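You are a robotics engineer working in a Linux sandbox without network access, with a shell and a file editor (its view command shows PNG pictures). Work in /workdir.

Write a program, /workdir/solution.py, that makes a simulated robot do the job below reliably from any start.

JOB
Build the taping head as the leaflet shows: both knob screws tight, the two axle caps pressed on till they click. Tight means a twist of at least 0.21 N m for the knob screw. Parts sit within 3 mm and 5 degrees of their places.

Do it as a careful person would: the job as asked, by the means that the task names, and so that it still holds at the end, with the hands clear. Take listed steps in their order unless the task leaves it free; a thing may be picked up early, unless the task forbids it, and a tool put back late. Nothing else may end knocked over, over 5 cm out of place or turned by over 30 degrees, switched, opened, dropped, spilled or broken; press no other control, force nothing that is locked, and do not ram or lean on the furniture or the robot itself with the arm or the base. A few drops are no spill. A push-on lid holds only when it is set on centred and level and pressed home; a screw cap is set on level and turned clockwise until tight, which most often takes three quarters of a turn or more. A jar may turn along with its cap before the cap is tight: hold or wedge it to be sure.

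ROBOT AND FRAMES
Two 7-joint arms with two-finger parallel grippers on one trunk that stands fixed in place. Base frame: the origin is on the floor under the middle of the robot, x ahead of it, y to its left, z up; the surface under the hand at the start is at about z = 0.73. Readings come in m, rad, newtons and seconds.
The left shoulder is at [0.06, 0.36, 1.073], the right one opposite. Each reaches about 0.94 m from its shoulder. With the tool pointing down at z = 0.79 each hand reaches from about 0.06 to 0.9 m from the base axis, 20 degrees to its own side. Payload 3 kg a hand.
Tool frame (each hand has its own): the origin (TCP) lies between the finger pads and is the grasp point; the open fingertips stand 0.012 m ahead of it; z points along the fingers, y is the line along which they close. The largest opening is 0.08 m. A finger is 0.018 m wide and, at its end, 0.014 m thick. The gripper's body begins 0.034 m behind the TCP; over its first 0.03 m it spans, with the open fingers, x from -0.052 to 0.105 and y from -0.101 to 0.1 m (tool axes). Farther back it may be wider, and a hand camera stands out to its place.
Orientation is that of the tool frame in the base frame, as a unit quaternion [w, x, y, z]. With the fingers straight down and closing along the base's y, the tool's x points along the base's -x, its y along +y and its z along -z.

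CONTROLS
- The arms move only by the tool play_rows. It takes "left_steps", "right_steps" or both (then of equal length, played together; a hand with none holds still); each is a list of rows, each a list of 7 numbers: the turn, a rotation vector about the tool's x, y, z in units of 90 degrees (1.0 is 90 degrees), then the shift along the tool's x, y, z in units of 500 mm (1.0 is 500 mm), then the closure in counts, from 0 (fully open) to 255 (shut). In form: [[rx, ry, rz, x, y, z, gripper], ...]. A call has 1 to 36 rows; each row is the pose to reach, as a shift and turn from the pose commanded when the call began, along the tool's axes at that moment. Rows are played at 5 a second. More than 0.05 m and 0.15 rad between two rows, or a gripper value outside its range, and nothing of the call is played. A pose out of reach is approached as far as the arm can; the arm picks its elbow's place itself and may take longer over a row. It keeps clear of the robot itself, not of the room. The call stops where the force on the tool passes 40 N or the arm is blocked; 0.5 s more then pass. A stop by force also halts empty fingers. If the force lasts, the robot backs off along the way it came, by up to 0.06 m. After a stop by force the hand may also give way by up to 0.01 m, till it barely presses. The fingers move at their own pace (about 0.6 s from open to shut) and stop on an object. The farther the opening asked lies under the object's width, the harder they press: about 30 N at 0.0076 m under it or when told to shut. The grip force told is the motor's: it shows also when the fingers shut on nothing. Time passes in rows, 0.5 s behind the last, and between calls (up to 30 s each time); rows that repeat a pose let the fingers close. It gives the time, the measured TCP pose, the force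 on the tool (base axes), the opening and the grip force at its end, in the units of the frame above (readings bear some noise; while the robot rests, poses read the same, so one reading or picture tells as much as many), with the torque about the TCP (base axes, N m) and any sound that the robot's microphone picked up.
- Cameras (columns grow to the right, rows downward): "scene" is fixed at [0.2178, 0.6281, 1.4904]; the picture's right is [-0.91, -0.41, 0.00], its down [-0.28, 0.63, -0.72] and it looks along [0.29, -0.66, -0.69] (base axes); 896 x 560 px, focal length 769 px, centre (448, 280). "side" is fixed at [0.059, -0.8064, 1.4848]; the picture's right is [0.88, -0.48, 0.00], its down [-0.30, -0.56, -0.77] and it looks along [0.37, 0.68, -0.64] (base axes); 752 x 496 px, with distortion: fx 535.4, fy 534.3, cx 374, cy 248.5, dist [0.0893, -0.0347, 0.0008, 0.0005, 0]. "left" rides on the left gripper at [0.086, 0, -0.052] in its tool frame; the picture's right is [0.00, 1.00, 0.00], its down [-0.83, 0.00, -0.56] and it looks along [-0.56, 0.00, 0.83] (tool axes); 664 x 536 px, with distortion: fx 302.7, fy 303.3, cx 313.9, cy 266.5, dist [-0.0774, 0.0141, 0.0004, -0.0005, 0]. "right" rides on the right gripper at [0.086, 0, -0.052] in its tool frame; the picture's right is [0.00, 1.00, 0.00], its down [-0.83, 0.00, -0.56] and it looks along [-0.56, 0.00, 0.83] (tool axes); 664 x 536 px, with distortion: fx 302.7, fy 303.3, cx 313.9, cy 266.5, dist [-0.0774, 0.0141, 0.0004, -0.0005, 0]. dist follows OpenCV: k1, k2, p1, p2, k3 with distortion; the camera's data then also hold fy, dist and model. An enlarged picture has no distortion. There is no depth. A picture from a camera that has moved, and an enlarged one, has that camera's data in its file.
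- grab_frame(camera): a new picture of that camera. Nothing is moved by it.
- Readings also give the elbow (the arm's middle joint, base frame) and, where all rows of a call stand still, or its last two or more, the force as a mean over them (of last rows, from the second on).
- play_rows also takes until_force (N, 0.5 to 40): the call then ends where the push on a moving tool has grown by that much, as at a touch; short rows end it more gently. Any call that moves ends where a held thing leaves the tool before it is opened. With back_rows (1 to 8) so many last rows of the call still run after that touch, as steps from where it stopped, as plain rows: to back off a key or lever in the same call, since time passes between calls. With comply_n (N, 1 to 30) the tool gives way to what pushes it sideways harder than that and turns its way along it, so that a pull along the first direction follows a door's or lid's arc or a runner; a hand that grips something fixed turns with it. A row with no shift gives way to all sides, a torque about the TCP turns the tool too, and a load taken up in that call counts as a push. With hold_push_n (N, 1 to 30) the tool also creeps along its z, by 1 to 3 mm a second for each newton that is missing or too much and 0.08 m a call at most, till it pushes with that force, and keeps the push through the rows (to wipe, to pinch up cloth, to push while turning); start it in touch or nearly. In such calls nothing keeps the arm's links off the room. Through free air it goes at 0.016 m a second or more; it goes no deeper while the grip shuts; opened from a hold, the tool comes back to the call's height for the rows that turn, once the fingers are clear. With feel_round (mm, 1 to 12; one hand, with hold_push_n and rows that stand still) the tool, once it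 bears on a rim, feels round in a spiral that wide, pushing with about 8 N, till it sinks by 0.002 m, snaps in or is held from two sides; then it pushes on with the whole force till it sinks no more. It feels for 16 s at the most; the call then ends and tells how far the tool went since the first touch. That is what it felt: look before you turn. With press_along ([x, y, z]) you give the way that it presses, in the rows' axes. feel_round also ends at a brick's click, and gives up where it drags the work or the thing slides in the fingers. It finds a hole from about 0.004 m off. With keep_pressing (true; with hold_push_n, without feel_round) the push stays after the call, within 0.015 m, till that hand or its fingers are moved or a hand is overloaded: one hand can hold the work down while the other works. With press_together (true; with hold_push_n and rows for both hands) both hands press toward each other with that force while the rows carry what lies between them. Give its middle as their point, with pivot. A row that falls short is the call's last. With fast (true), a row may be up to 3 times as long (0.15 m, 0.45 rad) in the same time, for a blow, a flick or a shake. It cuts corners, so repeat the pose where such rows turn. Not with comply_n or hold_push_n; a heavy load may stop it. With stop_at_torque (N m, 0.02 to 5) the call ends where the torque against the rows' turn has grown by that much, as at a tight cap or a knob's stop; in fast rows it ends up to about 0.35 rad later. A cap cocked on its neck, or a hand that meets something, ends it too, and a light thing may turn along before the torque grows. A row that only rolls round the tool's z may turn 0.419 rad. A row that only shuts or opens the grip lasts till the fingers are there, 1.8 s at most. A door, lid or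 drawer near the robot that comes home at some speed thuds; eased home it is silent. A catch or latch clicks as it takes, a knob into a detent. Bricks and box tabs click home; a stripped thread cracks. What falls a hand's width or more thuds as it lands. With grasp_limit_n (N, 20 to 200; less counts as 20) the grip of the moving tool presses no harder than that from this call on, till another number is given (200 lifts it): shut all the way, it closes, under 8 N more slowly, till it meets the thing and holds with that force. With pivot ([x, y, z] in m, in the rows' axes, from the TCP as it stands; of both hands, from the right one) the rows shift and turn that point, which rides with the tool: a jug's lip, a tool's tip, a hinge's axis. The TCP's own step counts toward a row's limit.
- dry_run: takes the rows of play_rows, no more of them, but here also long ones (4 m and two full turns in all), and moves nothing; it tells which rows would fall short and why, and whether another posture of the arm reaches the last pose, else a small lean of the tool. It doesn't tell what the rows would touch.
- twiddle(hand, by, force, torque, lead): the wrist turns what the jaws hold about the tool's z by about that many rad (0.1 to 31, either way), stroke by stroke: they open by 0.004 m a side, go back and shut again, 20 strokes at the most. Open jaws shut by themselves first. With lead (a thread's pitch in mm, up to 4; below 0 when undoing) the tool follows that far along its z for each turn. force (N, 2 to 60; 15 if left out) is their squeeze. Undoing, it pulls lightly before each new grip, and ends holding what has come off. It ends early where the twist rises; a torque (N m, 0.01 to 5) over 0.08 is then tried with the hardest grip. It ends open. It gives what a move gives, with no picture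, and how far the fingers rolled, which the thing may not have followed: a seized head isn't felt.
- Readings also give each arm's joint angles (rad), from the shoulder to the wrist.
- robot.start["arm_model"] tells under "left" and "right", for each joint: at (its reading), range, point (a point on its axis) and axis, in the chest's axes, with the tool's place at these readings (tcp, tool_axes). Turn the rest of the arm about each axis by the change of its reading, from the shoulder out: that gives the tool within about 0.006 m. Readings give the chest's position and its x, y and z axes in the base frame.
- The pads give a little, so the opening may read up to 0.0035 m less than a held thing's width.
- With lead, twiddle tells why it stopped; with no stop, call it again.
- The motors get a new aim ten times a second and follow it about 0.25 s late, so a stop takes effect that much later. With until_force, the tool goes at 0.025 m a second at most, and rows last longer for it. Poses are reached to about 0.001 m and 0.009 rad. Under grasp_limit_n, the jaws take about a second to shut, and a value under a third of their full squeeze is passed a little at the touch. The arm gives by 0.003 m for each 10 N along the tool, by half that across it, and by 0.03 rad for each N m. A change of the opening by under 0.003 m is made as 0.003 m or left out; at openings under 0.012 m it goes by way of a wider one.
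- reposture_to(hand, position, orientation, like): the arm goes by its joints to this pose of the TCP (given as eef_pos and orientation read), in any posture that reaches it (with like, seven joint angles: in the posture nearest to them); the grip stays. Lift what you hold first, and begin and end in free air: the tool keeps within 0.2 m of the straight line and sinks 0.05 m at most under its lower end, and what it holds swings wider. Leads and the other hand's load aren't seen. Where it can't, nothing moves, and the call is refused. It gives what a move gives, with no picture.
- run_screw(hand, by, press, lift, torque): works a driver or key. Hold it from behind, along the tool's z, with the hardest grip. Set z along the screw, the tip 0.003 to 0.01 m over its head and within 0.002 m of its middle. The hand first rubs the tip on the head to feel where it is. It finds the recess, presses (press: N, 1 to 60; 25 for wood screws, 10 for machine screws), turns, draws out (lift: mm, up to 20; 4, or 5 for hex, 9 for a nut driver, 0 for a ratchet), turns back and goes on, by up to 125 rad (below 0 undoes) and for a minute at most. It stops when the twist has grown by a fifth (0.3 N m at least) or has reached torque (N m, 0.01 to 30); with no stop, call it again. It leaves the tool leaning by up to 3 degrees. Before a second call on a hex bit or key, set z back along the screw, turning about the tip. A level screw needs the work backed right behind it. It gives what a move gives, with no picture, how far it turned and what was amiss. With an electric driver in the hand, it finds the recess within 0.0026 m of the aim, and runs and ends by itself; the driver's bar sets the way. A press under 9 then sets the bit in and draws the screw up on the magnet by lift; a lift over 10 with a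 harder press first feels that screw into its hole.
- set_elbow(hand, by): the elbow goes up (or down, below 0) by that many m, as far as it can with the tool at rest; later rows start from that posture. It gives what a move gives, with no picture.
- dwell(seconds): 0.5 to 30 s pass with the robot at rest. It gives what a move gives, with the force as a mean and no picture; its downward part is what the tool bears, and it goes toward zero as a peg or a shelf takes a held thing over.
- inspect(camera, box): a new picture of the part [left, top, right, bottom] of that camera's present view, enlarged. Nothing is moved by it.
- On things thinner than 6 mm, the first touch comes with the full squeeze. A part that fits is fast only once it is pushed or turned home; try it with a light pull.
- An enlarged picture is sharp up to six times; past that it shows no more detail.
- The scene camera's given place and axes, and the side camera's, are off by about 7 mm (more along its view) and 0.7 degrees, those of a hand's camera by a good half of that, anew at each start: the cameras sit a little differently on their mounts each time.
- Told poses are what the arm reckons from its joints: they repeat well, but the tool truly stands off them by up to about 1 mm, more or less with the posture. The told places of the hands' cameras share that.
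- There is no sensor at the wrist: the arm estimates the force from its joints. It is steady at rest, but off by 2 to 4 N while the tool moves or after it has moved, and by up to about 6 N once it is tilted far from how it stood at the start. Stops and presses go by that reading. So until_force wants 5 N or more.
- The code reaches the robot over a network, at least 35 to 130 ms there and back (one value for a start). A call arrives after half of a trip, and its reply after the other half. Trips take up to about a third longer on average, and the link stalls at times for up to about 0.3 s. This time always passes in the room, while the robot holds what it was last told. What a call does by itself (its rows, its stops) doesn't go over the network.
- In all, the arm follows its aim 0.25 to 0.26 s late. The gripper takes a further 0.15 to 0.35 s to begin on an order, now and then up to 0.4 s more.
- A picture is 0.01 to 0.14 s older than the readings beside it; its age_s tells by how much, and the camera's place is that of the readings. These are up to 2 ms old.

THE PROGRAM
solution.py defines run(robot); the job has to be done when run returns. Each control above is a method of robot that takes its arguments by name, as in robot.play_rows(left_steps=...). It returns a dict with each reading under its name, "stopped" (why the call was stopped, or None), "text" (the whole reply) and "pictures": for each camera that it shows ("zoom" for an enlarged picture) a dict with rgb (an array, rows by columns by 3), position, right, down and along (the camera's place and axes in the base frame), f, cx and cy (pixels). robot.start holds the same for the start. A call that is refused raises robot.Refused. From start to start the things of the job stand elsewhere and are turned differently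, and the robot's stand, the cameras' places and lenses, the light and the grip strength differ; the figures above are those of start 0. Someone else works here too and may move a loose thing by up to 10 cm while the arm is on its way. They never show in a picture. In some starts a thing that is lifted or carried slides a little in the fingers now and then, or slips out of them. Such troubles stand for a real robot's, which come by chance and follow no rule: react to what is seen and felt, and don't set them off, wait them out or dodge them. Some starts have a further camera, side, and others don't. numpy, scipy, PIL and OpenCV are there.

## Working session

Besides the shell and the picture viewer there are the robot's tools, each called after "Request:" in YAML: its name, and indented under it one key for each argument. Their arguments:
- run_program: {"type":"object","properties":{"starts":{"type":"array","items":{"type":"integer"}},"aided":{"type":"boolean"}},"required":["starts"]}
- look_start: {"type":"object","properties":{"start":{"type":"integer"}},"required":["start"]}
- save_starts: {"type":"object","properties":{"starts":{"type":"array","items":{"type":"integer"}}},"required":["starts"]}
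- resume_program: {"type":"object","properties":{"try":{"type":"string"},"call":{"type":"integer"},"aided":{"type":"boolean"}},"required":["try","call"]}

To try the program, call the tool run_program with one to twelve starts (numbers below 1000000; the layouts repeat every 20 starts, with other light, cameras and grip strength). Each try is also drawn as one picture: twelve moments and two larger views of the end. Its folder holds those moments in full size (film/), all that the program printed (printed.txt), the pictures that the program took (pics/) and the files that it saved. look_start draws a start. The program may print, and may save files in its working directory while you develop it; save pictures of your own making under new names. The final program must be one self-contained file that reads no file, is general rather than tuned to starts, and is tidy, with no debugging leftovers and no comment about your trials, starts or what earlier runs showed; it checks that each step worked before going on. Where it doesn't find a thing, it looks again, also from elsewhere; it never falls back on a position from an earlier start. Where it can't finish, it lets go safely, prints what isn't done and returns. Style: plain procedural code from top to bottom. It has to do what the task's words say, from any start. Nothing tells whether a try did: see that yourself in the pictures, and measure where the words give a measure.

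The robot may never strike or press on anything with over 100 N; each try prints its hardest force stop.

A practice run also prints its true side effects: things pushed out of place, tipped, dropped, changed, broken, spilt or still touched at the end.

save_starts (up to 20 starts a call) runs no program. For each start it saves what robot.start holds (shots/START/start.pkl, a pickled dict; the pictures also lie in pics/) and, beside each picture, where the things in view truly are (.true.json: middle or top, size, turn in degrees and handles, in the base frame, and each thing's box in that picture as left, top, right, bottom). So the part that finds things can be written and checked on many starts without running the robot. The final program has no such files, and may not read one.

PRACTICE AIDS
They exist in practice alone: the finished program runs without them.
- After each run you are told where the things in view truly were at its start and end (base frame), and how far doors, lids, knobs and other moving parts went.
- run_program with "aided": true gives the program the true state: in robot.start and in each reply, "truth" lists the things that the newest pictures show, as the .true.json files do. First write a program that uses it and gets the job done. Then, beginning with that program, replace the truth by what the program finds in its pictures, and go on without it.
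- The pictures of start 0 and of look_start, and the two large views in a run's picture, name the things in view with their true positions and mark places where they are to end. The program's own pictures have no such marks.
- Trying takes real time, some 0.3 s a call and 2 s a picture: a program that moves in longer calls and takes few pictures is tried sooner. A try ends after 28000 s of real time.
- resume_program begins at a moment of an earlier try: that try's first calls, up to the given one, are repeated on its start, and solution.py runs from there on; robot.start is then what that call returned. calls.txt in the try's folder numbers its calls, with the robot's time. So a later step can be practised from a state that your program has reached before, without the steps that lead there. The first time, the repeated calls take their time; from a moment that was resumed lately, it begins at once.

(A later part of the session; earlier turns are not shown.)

```bash
cd /workdir; sed -n 1,520p solution.py
```

```text
"""Builds the taping head of the leaflet.

The parts are found and measured by fitting edge models to the pictures of the
hand cameras. Every part is looked at before it is taken, again in the fingers
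over its seat, and once more after it has been let go.
Poses are 4 x 4 matrices in metres; the models are written in millimetres.
"""
import itertools
import re

import cv2
import numpy as np
from scipy.optimize import least_squares
from scipy.spatial import cKDTree
from scipy.spatial.transform import Rotation

MM = 0.001
DEG = np.pi / 180
TABLE_Z = 0.73
HANDS = ("left", "right")
UP = np.array([0.0, 0.0, 1.0])


# ---------------------------------------------------------------- geometry

def pose(position=(0, 0, 0), rotation=np.eye(3)):
    T = np.eye(4)
    T[:3, :3] = rotation
    T[:3, 3] = position
    return T


def turn(axes, angles):
    return Rotation.from_euler(axes, angles).as_matrix()


def twist(x):
    return pose(x[:3], Rotation.from_rotvec(x[3:]).as_matrix())


def untwist(T):
    return np.r_[T[:3, 3], Rotation.from_matrix(T[:3, :3]).as_rotvec()]


def inv(T):
    return pose(-T[:3, :3].T @ T[:3, 3], T[:3, :3].T)


def carry(T, points):
    return np.asarray(points, float) @ T[:3, :3].T + T[:3, 3]


def raised(T, height):
    return pose(height * UP) @ T


def norm(a):
    return np.linalg.norm(a, axis=-1)


def unit(a):
    return a / np.maximum(norm(a), 1e-12)[..., None]


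def wrap(angle):
    return (angle + np.pi) % (2 * np.pi) - np.pi


def heading(vector):
    return np.arctan2(vector[..., 1], vector[..., 0])


def lean(T):
    """Angle between the z axis of a pose and the vertical, up or down."""
    return np.arccos(np.minimum(1.0, np.abs(T[..., 2, 2])))


def pointing(yaw, tilt=0.0):
    """Tool rotation with the fingers down; a positive tilt lifts the camera."""
    return turn("ZY", [yaw, np.pi + tilt])


# ------------------------------------------------------------------ models
# A piece is (edges, planes). A row of edges holds a point, the edge's
# direction, the normals of the two faces that meet there, and its type.

SMOOTH, CREASE, BORE = 0, 1, 2


def circle(radius, z, at=(0, 0), sides=32):
    a = np.arange(sides) * 2 * np.pi / sides
    return np.c_[at[0] + radius * np.cos(a), at[1] + radius * np.sin(a), np.full(sides, z)]


def rounded(length, width, radius, z, at=(0, 0), steps=4):
    corners = []
    for k, (sx, sy) in enumerate([(1, 1), (-1, 1), (-1, -1), (1, -1)]):
        a = np.linspace(k, k + 1, steps) * np.pi / 2
        corners.append(np.c_[at[0] + sx * (length / 2 - radius) + radius * np.cos(a),
                             at[1] + sy * (width / 2 - radius) + radius * np.sin(a), np.full(steps, z)])
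    return np.vstack(corners)


def edge_points(a, b, face_a, face_b, step):
    a, b, face_a, face_b = (q.reshape(-1, 3) for q in (a, b, face_a, face_b))
    counts = np.maximum(1, np.round(norm(b - a) / step)).astype(int)
    i = np.repeat(np.arange(len(a)), counts)
    along = np.concatenate([(np.arange(n) + 0.5) / n for n in counts])[:, None]
    kind = np.where((face_a * face_b).sum(1) < np.cos(40 * DEG), CREASE, SMOOTH)
    return np.c_[a[i] + along * (b - a)[i], unit(b - a)[i], face_a[i], face_b[i], kind[i]]


def solid(rings, step=3.0):
    """Convex body through level rings of points, from bottom to top."""
    rings = np.array(rings, float)
    following = np.roll(rings, -1, 1)
    sides = unit(np.cross(following[:-1] - rings[:-1], rings[1:] - rings[:-1]))
    lid = np.broadcast_to(UP, sides[:1].shape)
    faces = np.concatenate([-lid, sides, lid])
    edges = np.vstack([edge_points(rings, following, faces[:-1], faces[1:], step),
                       edge_points(rings[:-1], rings[1:], np.roll(sides, 1, 1), sides, step)])
    offsets = np.r_[(sides * rings[:-1]).sum(2).ravel(), -rings[0, 0, 2], rings[-1, 0, 2]]
    return edges, np.c_[np.vstack([sides.reshape(-1, 3), -UP, UP]), offsets]


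def lathe(profile, at=(0, 0), sides=32, step=3.0):
    return solid([circle(r, z, at, sides) for r, z in profile], step)


def slab(length, width, radius, bottom, top, at=(0, 0), step=4.0):
    return solid([rounded(length, width, radius, z, at) for z in (bottom, top)], step)


def bore(radius, z, at=(0, 0), facing=1):
    points = circle(radius, z, at, 20)
    normal = np.broadcast_to(facing * UP, points.shape)
    along = unit(np.cross(UP, points - [*at, z]))
    return np.c_[points, along, normal, normal, np.full(len(points), BORE)], None


def tube(radius, height, hole):
    profile = [(radius - 0.8, 0), (radius, 0.8), (radius, height - 0.8), (radius - 0.8, height)]
    return [lathe(profile), bore(hole, height - 1.5), bore(hole, 1.5, facing=-1)]


def skin(edges, planes):
    """Points all over a piece: its edges, and a grid on its top face."""
    low, high = edges[:, :3].min(0), edges[:, :3].max(0)
    x, y = np.meshgrid(np.arange(low[0], high[0], 8.0), np.arange(low[1], high[1], 8.0))
    grid = np.c_[x.ravel(), y.ravel(), np.full(x.size, high[2])]
    grid = grid[(grid @ planes[:, :3].T <= planes[:, 3] + 0.01).all(1)]
    points = np.vstack([edges[:, :3], grid])
    return points[np.unique(np.round(points / 4), axis=0, return_index=True)[1]]


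def bounded(edges, planes, points):
    low, high = edges[:, :3].min(0), edges[:, :3].max(0)
    return {"edges": edges, "planes": planes, "skin": points, "middle": (low + high) / 2,
            "radius": norm(edges[:, :3] - (low + high) / 2).max(), "height": high[2]}


def model(*pieces):
    edges = np.vstack([e for e, _ in pieces])
    edges[:, :3] *= MM
    bodies = [(e, p) for e, p in pieces if p is not None]
    return bounded(edges, [p * [1, 1, 1, MM] for _, p in bodies], np.vstack([skin(e, p) for e, p in bodies]) * MM)


def joined(base, part, shift):
    """One model of two, with the second one shifted. The room under it, out of reach from above, counts as filled."""
    edges = part["edges"] + np.r_[shift, np.zeros(10)]
    planes = [np.c_[p[:, :3], p[:, 3] + p[:, :3] @ shift] for p in part["planes"]]
    foot = part["skin"][part["skin"][:, 2] < MM] + shift
    skirt = [foot - depth * UP for depth in np.arange(0.012, shift[2] - 0.01, 0.012)]
    return bounded(np.vstack([base["edges"], edges]), base["planes"] + planes,
                   np.vstack([base["skin"], part["skin"] + shift, *skirt]))


GUIDE_PINS = [(-88, 42), (-12, 44), (-56, -6)]
CHUTE_PINS = [(-20, -46), (16, -46)]
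PRESS_PIN = (44, 10)
WIPER_PIN = (92, -38)
PINS = GUIDE_PINS + CHUTE_PINS + [PRESS_PIN, WIPER_PIN]
POSTS = [(-98, -48), (98, 48)]
BLOCK_HOLES = [(-32, 0), (32, 0)]
HANDLE = (-10, -2)
DECK, POST_TOP, PIN_TOP, PLATE_TOP, BLOCK_TOP = 12, 79.5, 95, 85, 30
SHANK = 12
CHUTE_OUTLINE = [(-29, -9), (29, -9)] + [(x, 12 - 9.6 * (x / 29) ** 2) for x in np.linspace(29, -29, 9)]

MODELS = {
    "frame": model(slab(230, 130, 12, 4, DECK),
                   *[lathe([(4, DECK), (4, PIN_TOP - 1.6), (2.4, PIN_TOP)], p, 16, 6) for p in PINS],
                   *[lathe([(7, DECK), (7, POST_TOP)], p, 24, 6) for p in POSTS]),
    "plate": model(slab(230, 130, 12, 0, 5), slab(44, 16, 3, 5, 30, HANDLE, 3),
                   *[bore(4.9, 5, p) for p in PINS + POSTS]),
    "block": model(slab(108, 44, 4, 0, BLOCK_TOP), *[bore(4.7, BLOCK_TOP - 1, p) for p in BLOCK_HOLES]),
    "easel": model(slab(293, 412, 1, -12, 0, step=8)),
    "guide": model(*tube(12, 66, 4.4)),
    "wiper": model(*tube(17, 66, 4.4)),
    "press": model(*tube(24, 57, 8.4)),
    "sleeve": model(*tube(11, 68, 7.45)),
    "lower bush": model(lathe([(14.2, 0), (15, 0.8), (15, 4.2), (14.2, 5)]),
                        lathe([(7.9, 5), (7.9, 17.2), (7.1, 18)]), bore(4.4, 16.8), bore(4.4, 1.2, facing=-1)),
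    "upper bush": model(lathe([(14.2, 13), (15, 13.8), (15, 17.2), (14.2, 18)]),
                        lathe([(7.1, 0), (7.9, 0.8), (7.9, 13)]), bore(4.4, 16.8), bore(4.4, 1.2, facing=-1)),
    "chute": model(solid([np.c_[CHUTE_OUTLINE, np.full(11, z)] for z in (0, 66)]),
                   *[bore(4.45, z, (x, 0), f) for x in (-18, 18) for z, f in ((64.7, 1), (1.3, -1))]),
    "screw": model(lathe([(3.6, 0), (3.6, SHANK)], sides=16, step=2), lathe([(8, SHANK), (8, 21.5)], step=2),
                   lathe([(12.3, 21.5), (13.8, 23), (13.8, 33.5), (12.3, 35)], step=2)),
    "cap": model(lathe([(9, 0), (9, 13), (6, 16)], step=2), bore(4.3, 1, facing=-1)),
}

NAMES = {"head": "head frame", "plate": "cover plate", "block": "screw block", "guide": "guide roller",
         "wiper": "wiper roller", "press": "press roller", "sleeve": "spacer sleeve", "chute": "tape chute",
         "lower bush": "lower flanged bush", "upper bush": "upper flanged bush", "screw": "knob screw",
         "cap": "axle cap", "easel": "leaflet"}

# Boxes that enclose the hand, in its tool frame: low corner, high corner.
HAND_BOXES = [((-21, -102, -128), (21, 102, -34)),
              ((-53, -18, -82), (-21, 18, -42)),
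              ((73, -16, -84), (108, 16, -47)),
              ((21, -8, -100), (80, 8, -64)),
              ((-46, -46, -160), (46, 46, -95)),
              ((-56, -56, -290), (56, 56, -150))]
FINGER_BOXES = [((-9, 0, -10), (9, 15, 12)), ((-10, 3, -18), (10, 21, -10)), ((-11, 8, -34), (11, 27, -18))]


def hand_boxes(opening):
    """Low and high corners of the six finger boxes and of the hand's other boxes."""
    finger = np.array(FINGER_BOXES) * MM + [0, opening / 2, 0]
    return np.concatenate([finger, np.sort(finger * [1, -1, 1], axis=1), np.array(HAND_BOXES) * MM])


# ------------------------------------------------------------------- state

ARMS = {}      # per hand: tool pose, opening, camera mount, what it holds and how
THINGS = []    # per thing: kind and pose; a fitted part becomes a piece of the head
SOUNDS = []    # what the microphone has picked up
MISSES = []    # hands and tool poses at which the arm has fallen short or a grasp has failed
TABLE = {}     # the area of the table that things may be put down on


class Trouble(Exception):
    """The job cannot go on."""


def things(kind):
    return [thing for thing in THINGS if thing["kind"] == kind]


def without(*left_out):
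    return [thing for thing in THINGS if not any(thing is other for other in left_out)]


def head():
    return things("head")[0]


def is_covered():
    """Whether the plate, whose handle stands over the pins, is on the head."""
    return bool(MODELS["head"]["height"] > (PIN_TOP + 10) * MM)


def follow():
    """Lets held things follow the hand."""
    for arm in ARMS.values():
        if arm["held"]:
            arm["held"]["T"] = arm["tool"] @ inv(arm["grip"])


def skin_of(thing):
    return carry(thing["T"], MODELS[thing["kind"]]["skin"])


def middle(thing):
    return carry(thing["T"], MODELS[thing["kind"]]["middle"])


def tilt_of(T):
    """Degrees by which a thing is tipped from standing upright."""
    return np.arccos(np.clip(T[2, 2], -1, 1)) / DEG


def upright(T):
    return tilt_of(T) < 20


# ---------------------------------------------------------------- pictures

CAMERA_ON_TOOL = pose([0.0864, 0, -0.0528], turn("YZ", [-34.216 * DEG, np.pi / 2]))


def told_tool(picture):
    axes = Rotation.from_matrix(np.array([picture["right"], picture["down"], picture["along"]]).T)
    return pose(picture["position"], axes.as_matrix()) @ inv(CAMERA_ON_TOOL)


def intrinsics(picture):
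    return np.array([[picture["f"], 0, picture["cx"] - 0.5],
                     [0, picture.get("fy", picture["f"]), picture["cy"] - 0.5], [0, 0, 1]])


def make_view(hand, picture, opening):
    K, image = intrinsics(picture), picture["rgb"]
    if picture.get("dist") is not None:
        image = cv2.undistort(image, K, np.asarray(picture["dist"], float))
    image = cv2.GaussianBlur(image.astype(np.float32), (0, 0), 0.8)
    grain = np.median(norm(image[::4, 2::4] - image[::4, :-2:4])) / 2
    return {"hand": hand, "image": image, "K": K, "tool": told_tool(picture), "opening": opening,
            "faint": max(2.5, 2.5 * grain)}


def camera(view):
    return view["tool"] @ ARMS[view["hand"]]["mount"]


def project(view, points):
    x = carry(inv(camera(view)), points) @ view["K"].T
    return x[..., :2] / np.maximum(x[..., 2:], 1e-3)


def zoom_box(hand, points, margin):
    """Box of the hand camera's picture that holds these points with a margin round them."""
    arm = ARMS[hand]
    x = carry(inv(arm["tool"] @ arm["mount"]), points)
    x[:, 2] = np.maximum(x[:, 2], 0.03)
    x[:, :2] = np.clip(x[:, :2], -1.3 * x[:, 2:], 1.3 * x[:, 2:])
    uv = cv2.projectPoints(x, np.zeros(3), np.zeros(3), arm["K"], arm["dist"])[0][:, 0]
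    size = arm["size"]
    low, high = np.clip(uv.min(0), 0, size), np.clip(uv.max(0), 0, size)
    extent = high - low + 2 * margin * arm["K"][0, 0] / x[:, 2].mean()
    half = size / 2 * np.clip((extent / size).max(), 1 / 6, 1)
    centre = np.clip((low + high) / 2, half, size - half)
    return [int(v) for v in (*(centre - half), *(centre + half))]


def look(robot, hand, points=None, margin=0.012):
    """A picture from the hand's camera, enlarged on the points if any are given."""
    arm = ARMS[hand]
    if points is None:
        picture = robot.grab_frame(camera=hand)["pictures"][hand]
    else:
        picture = robot.inspect(camera=hand, box=zoom_box(hand, points, margin))["pictures"]["zoom"]
    view = make_view(hand, picture, arm["opening"])
    arm["trim"] = inv(arm["told"]) @ view["tool"]
    arm["tool"] = view["tool"]
    follow()
    if arm["held"]:
        view["load"] = arm["held"], dict(arm["held"])
    return view


# ------------------------------------------------------------ edge fitting

def behind(points, eye, bodies, slack=0.3 * MM):
    """Which points are hidden from the eye by one of the convex bodies."""
    hidden = np.zeros(len(points), bool)
    for planes in bodies:
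        a = points @ planes[:, :3].T - planes[:, 3] + slack
        b = planes[:, :3] @ eye - planes[:, 3] + slack
        t = a / np.where(a == b, 1e-12, a - b)
        enters = np.where((a > 0) & (b <= 0), t, 0).max(1)
        leaves = np.where((a <= 0) & (b > 0), t, 1).min(1)
        hidden |= (enters < leaves) & ~((a > 0) & (b > 0)).any(1)
    return hidden


def covered(points, view, others):
    """Which points the fingers or other things hide, or the picture leaves out."""
    eye = camera(view)[:3, 3]
    uv = project(view, points)
    hidden = ((uv < 6) | (uv > np.array(view["image"].shape[1::-1]) - 7)).any(1)
    boxes = [np.c_[np.vstack([-np.eye(3), np.eye(3)]), np.r_[-low, high]]
             for low, high in hand_boxes(view["opening"])[:7]]
    back = inv(view["tool"])
    hidden |= behind(carry(back, points), carry(back, eye), boxes, -0.5 * MM)
    rays = unit(points - eye)
    held, as_held = view.get("load", (None, None))
    for thing in (as_held if other is held else other for other in others):
        shape, back = MODELS[thing["kind"]], inv(thing["T"])
        near = np.nonzero(~hidden & (norm(np.cross(rays, middle(thing) - eye)) < shape["radius"]))[0]
        if len(near):
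            hidden[near] = behind(carry(back, points[near]), carry(back, eye), shape["planes"], -0.2 * MM)
    return hidden


def visible_edges(kind, T, view, others):
    shape = MODELS[kind]
    edges = shape["edges"]
    eye = carry(inv(T), camera(view)[:3, 3])
    rays = eye - edges[:, :3]
    front_a, front_b = (edges[:, 6:9] * rays).sum(1) > 0, (edges[:, 9:12] * rays).sum(1) > 0
    keep = (front_a != front_b) | (front_a & front_b & (edges[:, 12] != SMOOTH))
    edges, rays = edges[keep], unit(rays[keep])
    lifted = edges[:, :3] + 0.004 * rays * (edges[:, 12:] == BORE)
    keep = ~behind(lifted, eye, shape["planes"])
    keep[keep] = ~covered(carry(T, lifted[keep]), view, others)
    return edges[keep]


def find_edges(view, points, directions, reach):
    """Searches the picture across model edges.

    Gives, for each point, the direction in space across its edge, how far that
    way the picture's edge lies, its strength, and the size of a pixel there.
    """
    C = camera(view)
    uv = project(view, points)
    along = unit(project(view, points + 1e-4 * directions) - uv)
    across = along[:, ::-1] * [1, -1]
    normal = unit(np.cross(points - C[:3, 3], directions))
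    gain = ((project(view, points + 1e-4 * normal) - uv) * across).sum(1) / 1e-4
    span = max(1.5, reach * np.median(np.abs(gain)))
    steps = np.arange(-np.ceil(1.5 * span) - 1, np.ceil(1.5 * span) + 1.1, 0.5)
    line = uv[:, None] + steps[None, :, None] * across[:, None]
    profile = sum(cv2.remap(view["image"], (line + k * along[:, None]).astype(np.float32), None,
                            cv2.INTER_LINEAR, borderMode=cv2.BORDER_REPLICATE) for k in (-1.5, 0, 1.5)) / 3
    slope = norm(profile[:, 2:] - profile[:, :-2])
    before, here, after, steps = slope[:, :-2], slope[:, 1:-1], slope[:, 2:], steps[2:-2]
    peaks = (here >= after) & (here > before) & (here > view["faint"])
    merit = peaks * np.sqrt(here) * np.exp(-0.5 * (steps / span) ** 2)
    best = np.arange(len(points)), merit.argmax(1)
    bend = np.minimum(before[best] - 2 * here[best] + after[best], -1e-6)
    shift = steps[best[1]] + 0.5 * np.clip(0.5 * (before[best] - after[best]) / bend, -1, 1)
    return normal, shift / gain, here[best] * peaks[best] / view["faint"], 1 / np.abs(gain)


def measure(T, edges, views, reach):
    """find_edges over several views, with the points in front."""
    found = []
    for view, e in zip(views, edges):
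        if len(e):
            points = carry(T, e[:, :3])
            found.append((points, *find_edges(view, points, e[:, 3:6] @ T[:3, :3].T, reach)))
    return [np.concatenate(column) for column in zip(*found)]


def support(kind, T, views, others=()):
    """Share of the model's visible edge points that the pictures show; a few points count for little."""
    edges = [visible_edges(kind, T, view, others) for view in views]
    count = sum(len(e) for e in edges)
    if not count:
        return 0.0
    _, _, offset, strength, pixel = measure(T, edges, views, 0.4 * MM)
    return np.sum((strength > 0) & (np.abs(offset) < np.maximum(0.5 * MM, 0.9 * pixel))) / max(count, 35)


def fit(kind, start, views, freedom, reach, others=(), axes=np.eye(3)):
    """Pose that lays the model's edges on the pictures', and its support.

    freedom: how far the pose may stray from the start, along and about the
    axes, in mm and degrees. reach: how far off the edges are first sought, in mm.
    """
    freedom = np.asarray(freedom, float) * np.repeat([MM, DEG], 3)
    pivot = pose(carry(start, MODELS[kind]["middle"]), axes)
    x, T = np.zeros(6), start
    for reach in np.geomspace(reach, 0.5, int(2.5 * np.log(reach / 0.5)) + 2) * MM:
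        edges = [visible_edges(kind, T, view, others) for view in views]
        if sum(len(e) for e in edges) < 8:
            return T, 0.0
        points, normal, offset, strength, pixel = measure(T, edges, views, reach)
        arms = points - carry(T, MODELS[kind]["middle"])
        J = np.c_[normal @ axes, np.cross(arms, normal) @ axes] * freedom
        sigma = np.maximum(0.5 * pixel, max(0.12 * MM, 0.4 * reach))
        step = np.zeros(6)
        for _ in range(6):
            weight = np.minimum(strength / 4, 1) / (sigma ** 2 + (offset - J @ step) ** 2) / 4
            step = np.linalg.solve(J.T @ (J * weight[:, None]) + np.eye(6), J.T @ (weight * offset) - x)
        x = x + step
        T = pivot @ twist(x * freedom) @ inv(pivot) @ start
    return T, support(kind, T, views, others)


def clearest(fits):
    return max(fits, key=lambda result: result[1])


# ------------------------------------------------------------ finding things

HUES = {"red": (4, 12), "orange": (32, 8), "yellow": (46, 6), "green": (139, 25), "blue": (227, 20)}
CELL = 2 * MM
TABLE_AREA = np.array([[0.14, -0.80], [1.10, 0.70]])

# The ways each kind can rest: its tilt, its spin about its own axis, the colour and outline
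# of the patch that marks it from above, and in how many ways it may be turned for one such patch.
RESTS = {
    "head": [(0, 0, "blue", rounded(230, 130, 12, DECK), 2), (0, 0, "black", rounded(44, 16, 3, 110, HANDLE), 2)],
    "block": [(0, 0, "black", rounded(108, 44, 4, BLOCK_TOP), 1)],
    "plate": [(0, 0, "black", rounded(44, 16, 3, 30, HANDLE), 2)],
    "press": [(0, 0, "black", circle(24, 57), 1), (90, 0, "black", rounded(57, 48, 1, 24), 4)],
    "wiper": [(0, 0, "red", circle(17, 66), 1), (90, 0, "red", rounded(66, 34, 1, 17), 1)],
    "chute": [(0, 0, "green", rounded(58, 18, 4, 66), 2), (90, 0, "green", rounded(66, 18, 4, 55), 2),
              *[(90, spin, "green", rounded(66, 58, 1, 12), 4) for spin in (90, -90)]],
    "sleeve": [(0, 0, "dark", circle(7.5, 67), 1), (90, 0, "light", rounded(66, 12, 1, 20), 1)],
    "guide": [(0, 0, "dark", circle(4.5, 65), 1), (90, 0, "light", rounded(66, 22, 1, 14), 1)],
    "upper bush": [(0, 0, "orange", circle(15, 18), 1), (61.5, 0, "orange", circle(12, 12), 8),
                   (180, 0, "orange", circle(15, 5), 1)],
    "lower bush": [(0, 0, "orange", circle(15, 5), 1), (118.5, 0, "orange", circle(12, 12), 8),
                   (180, 0, "orange", circle(15, 18), 1)],
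    "screw": [(65.5, 0, "red", circle(13, 16, (9, 0)), 8), (90, 0, "red", circle(12, 14, (11, 0)), 8),
              (180, 0, "red", circle(14, 10), 1)],
    "cap": [(0, 0, "yellow", circle(9, 12), 1), (90, 0, "yellow", circle(9, 9), 8),
            (180, 0, "yellow", circle(9, 12), 1)],
}


def resting(kind, tilt, position, yaw, spin=0, level=TABLE_Z):
    """Pose of a thing that rests on a level face with this tilt."""
    shape, R = MODELS[kind], turn("YZ", [tilt * DEG, spin * DEG])
    shift = -R[:, 2] * shape["middle"][2]
    shift[2] = -(shape["edges"][:, :3] @ R[2]).min() if tilt else 0
    return pose([*position[:2], level], turn("z", yaw)) @ pose(shift, R)


def leaning_plate(tilt, spin):
    """How the plate rests with one edge on the table and the other on something else."""
    handle = carry(resting("plate", tilt, (0, 0), 0, spin, 0), rounded(44, 16, 3, 30, HANDLE) * MM) / MM
    return tilt, spin, "black", handle, 2
```

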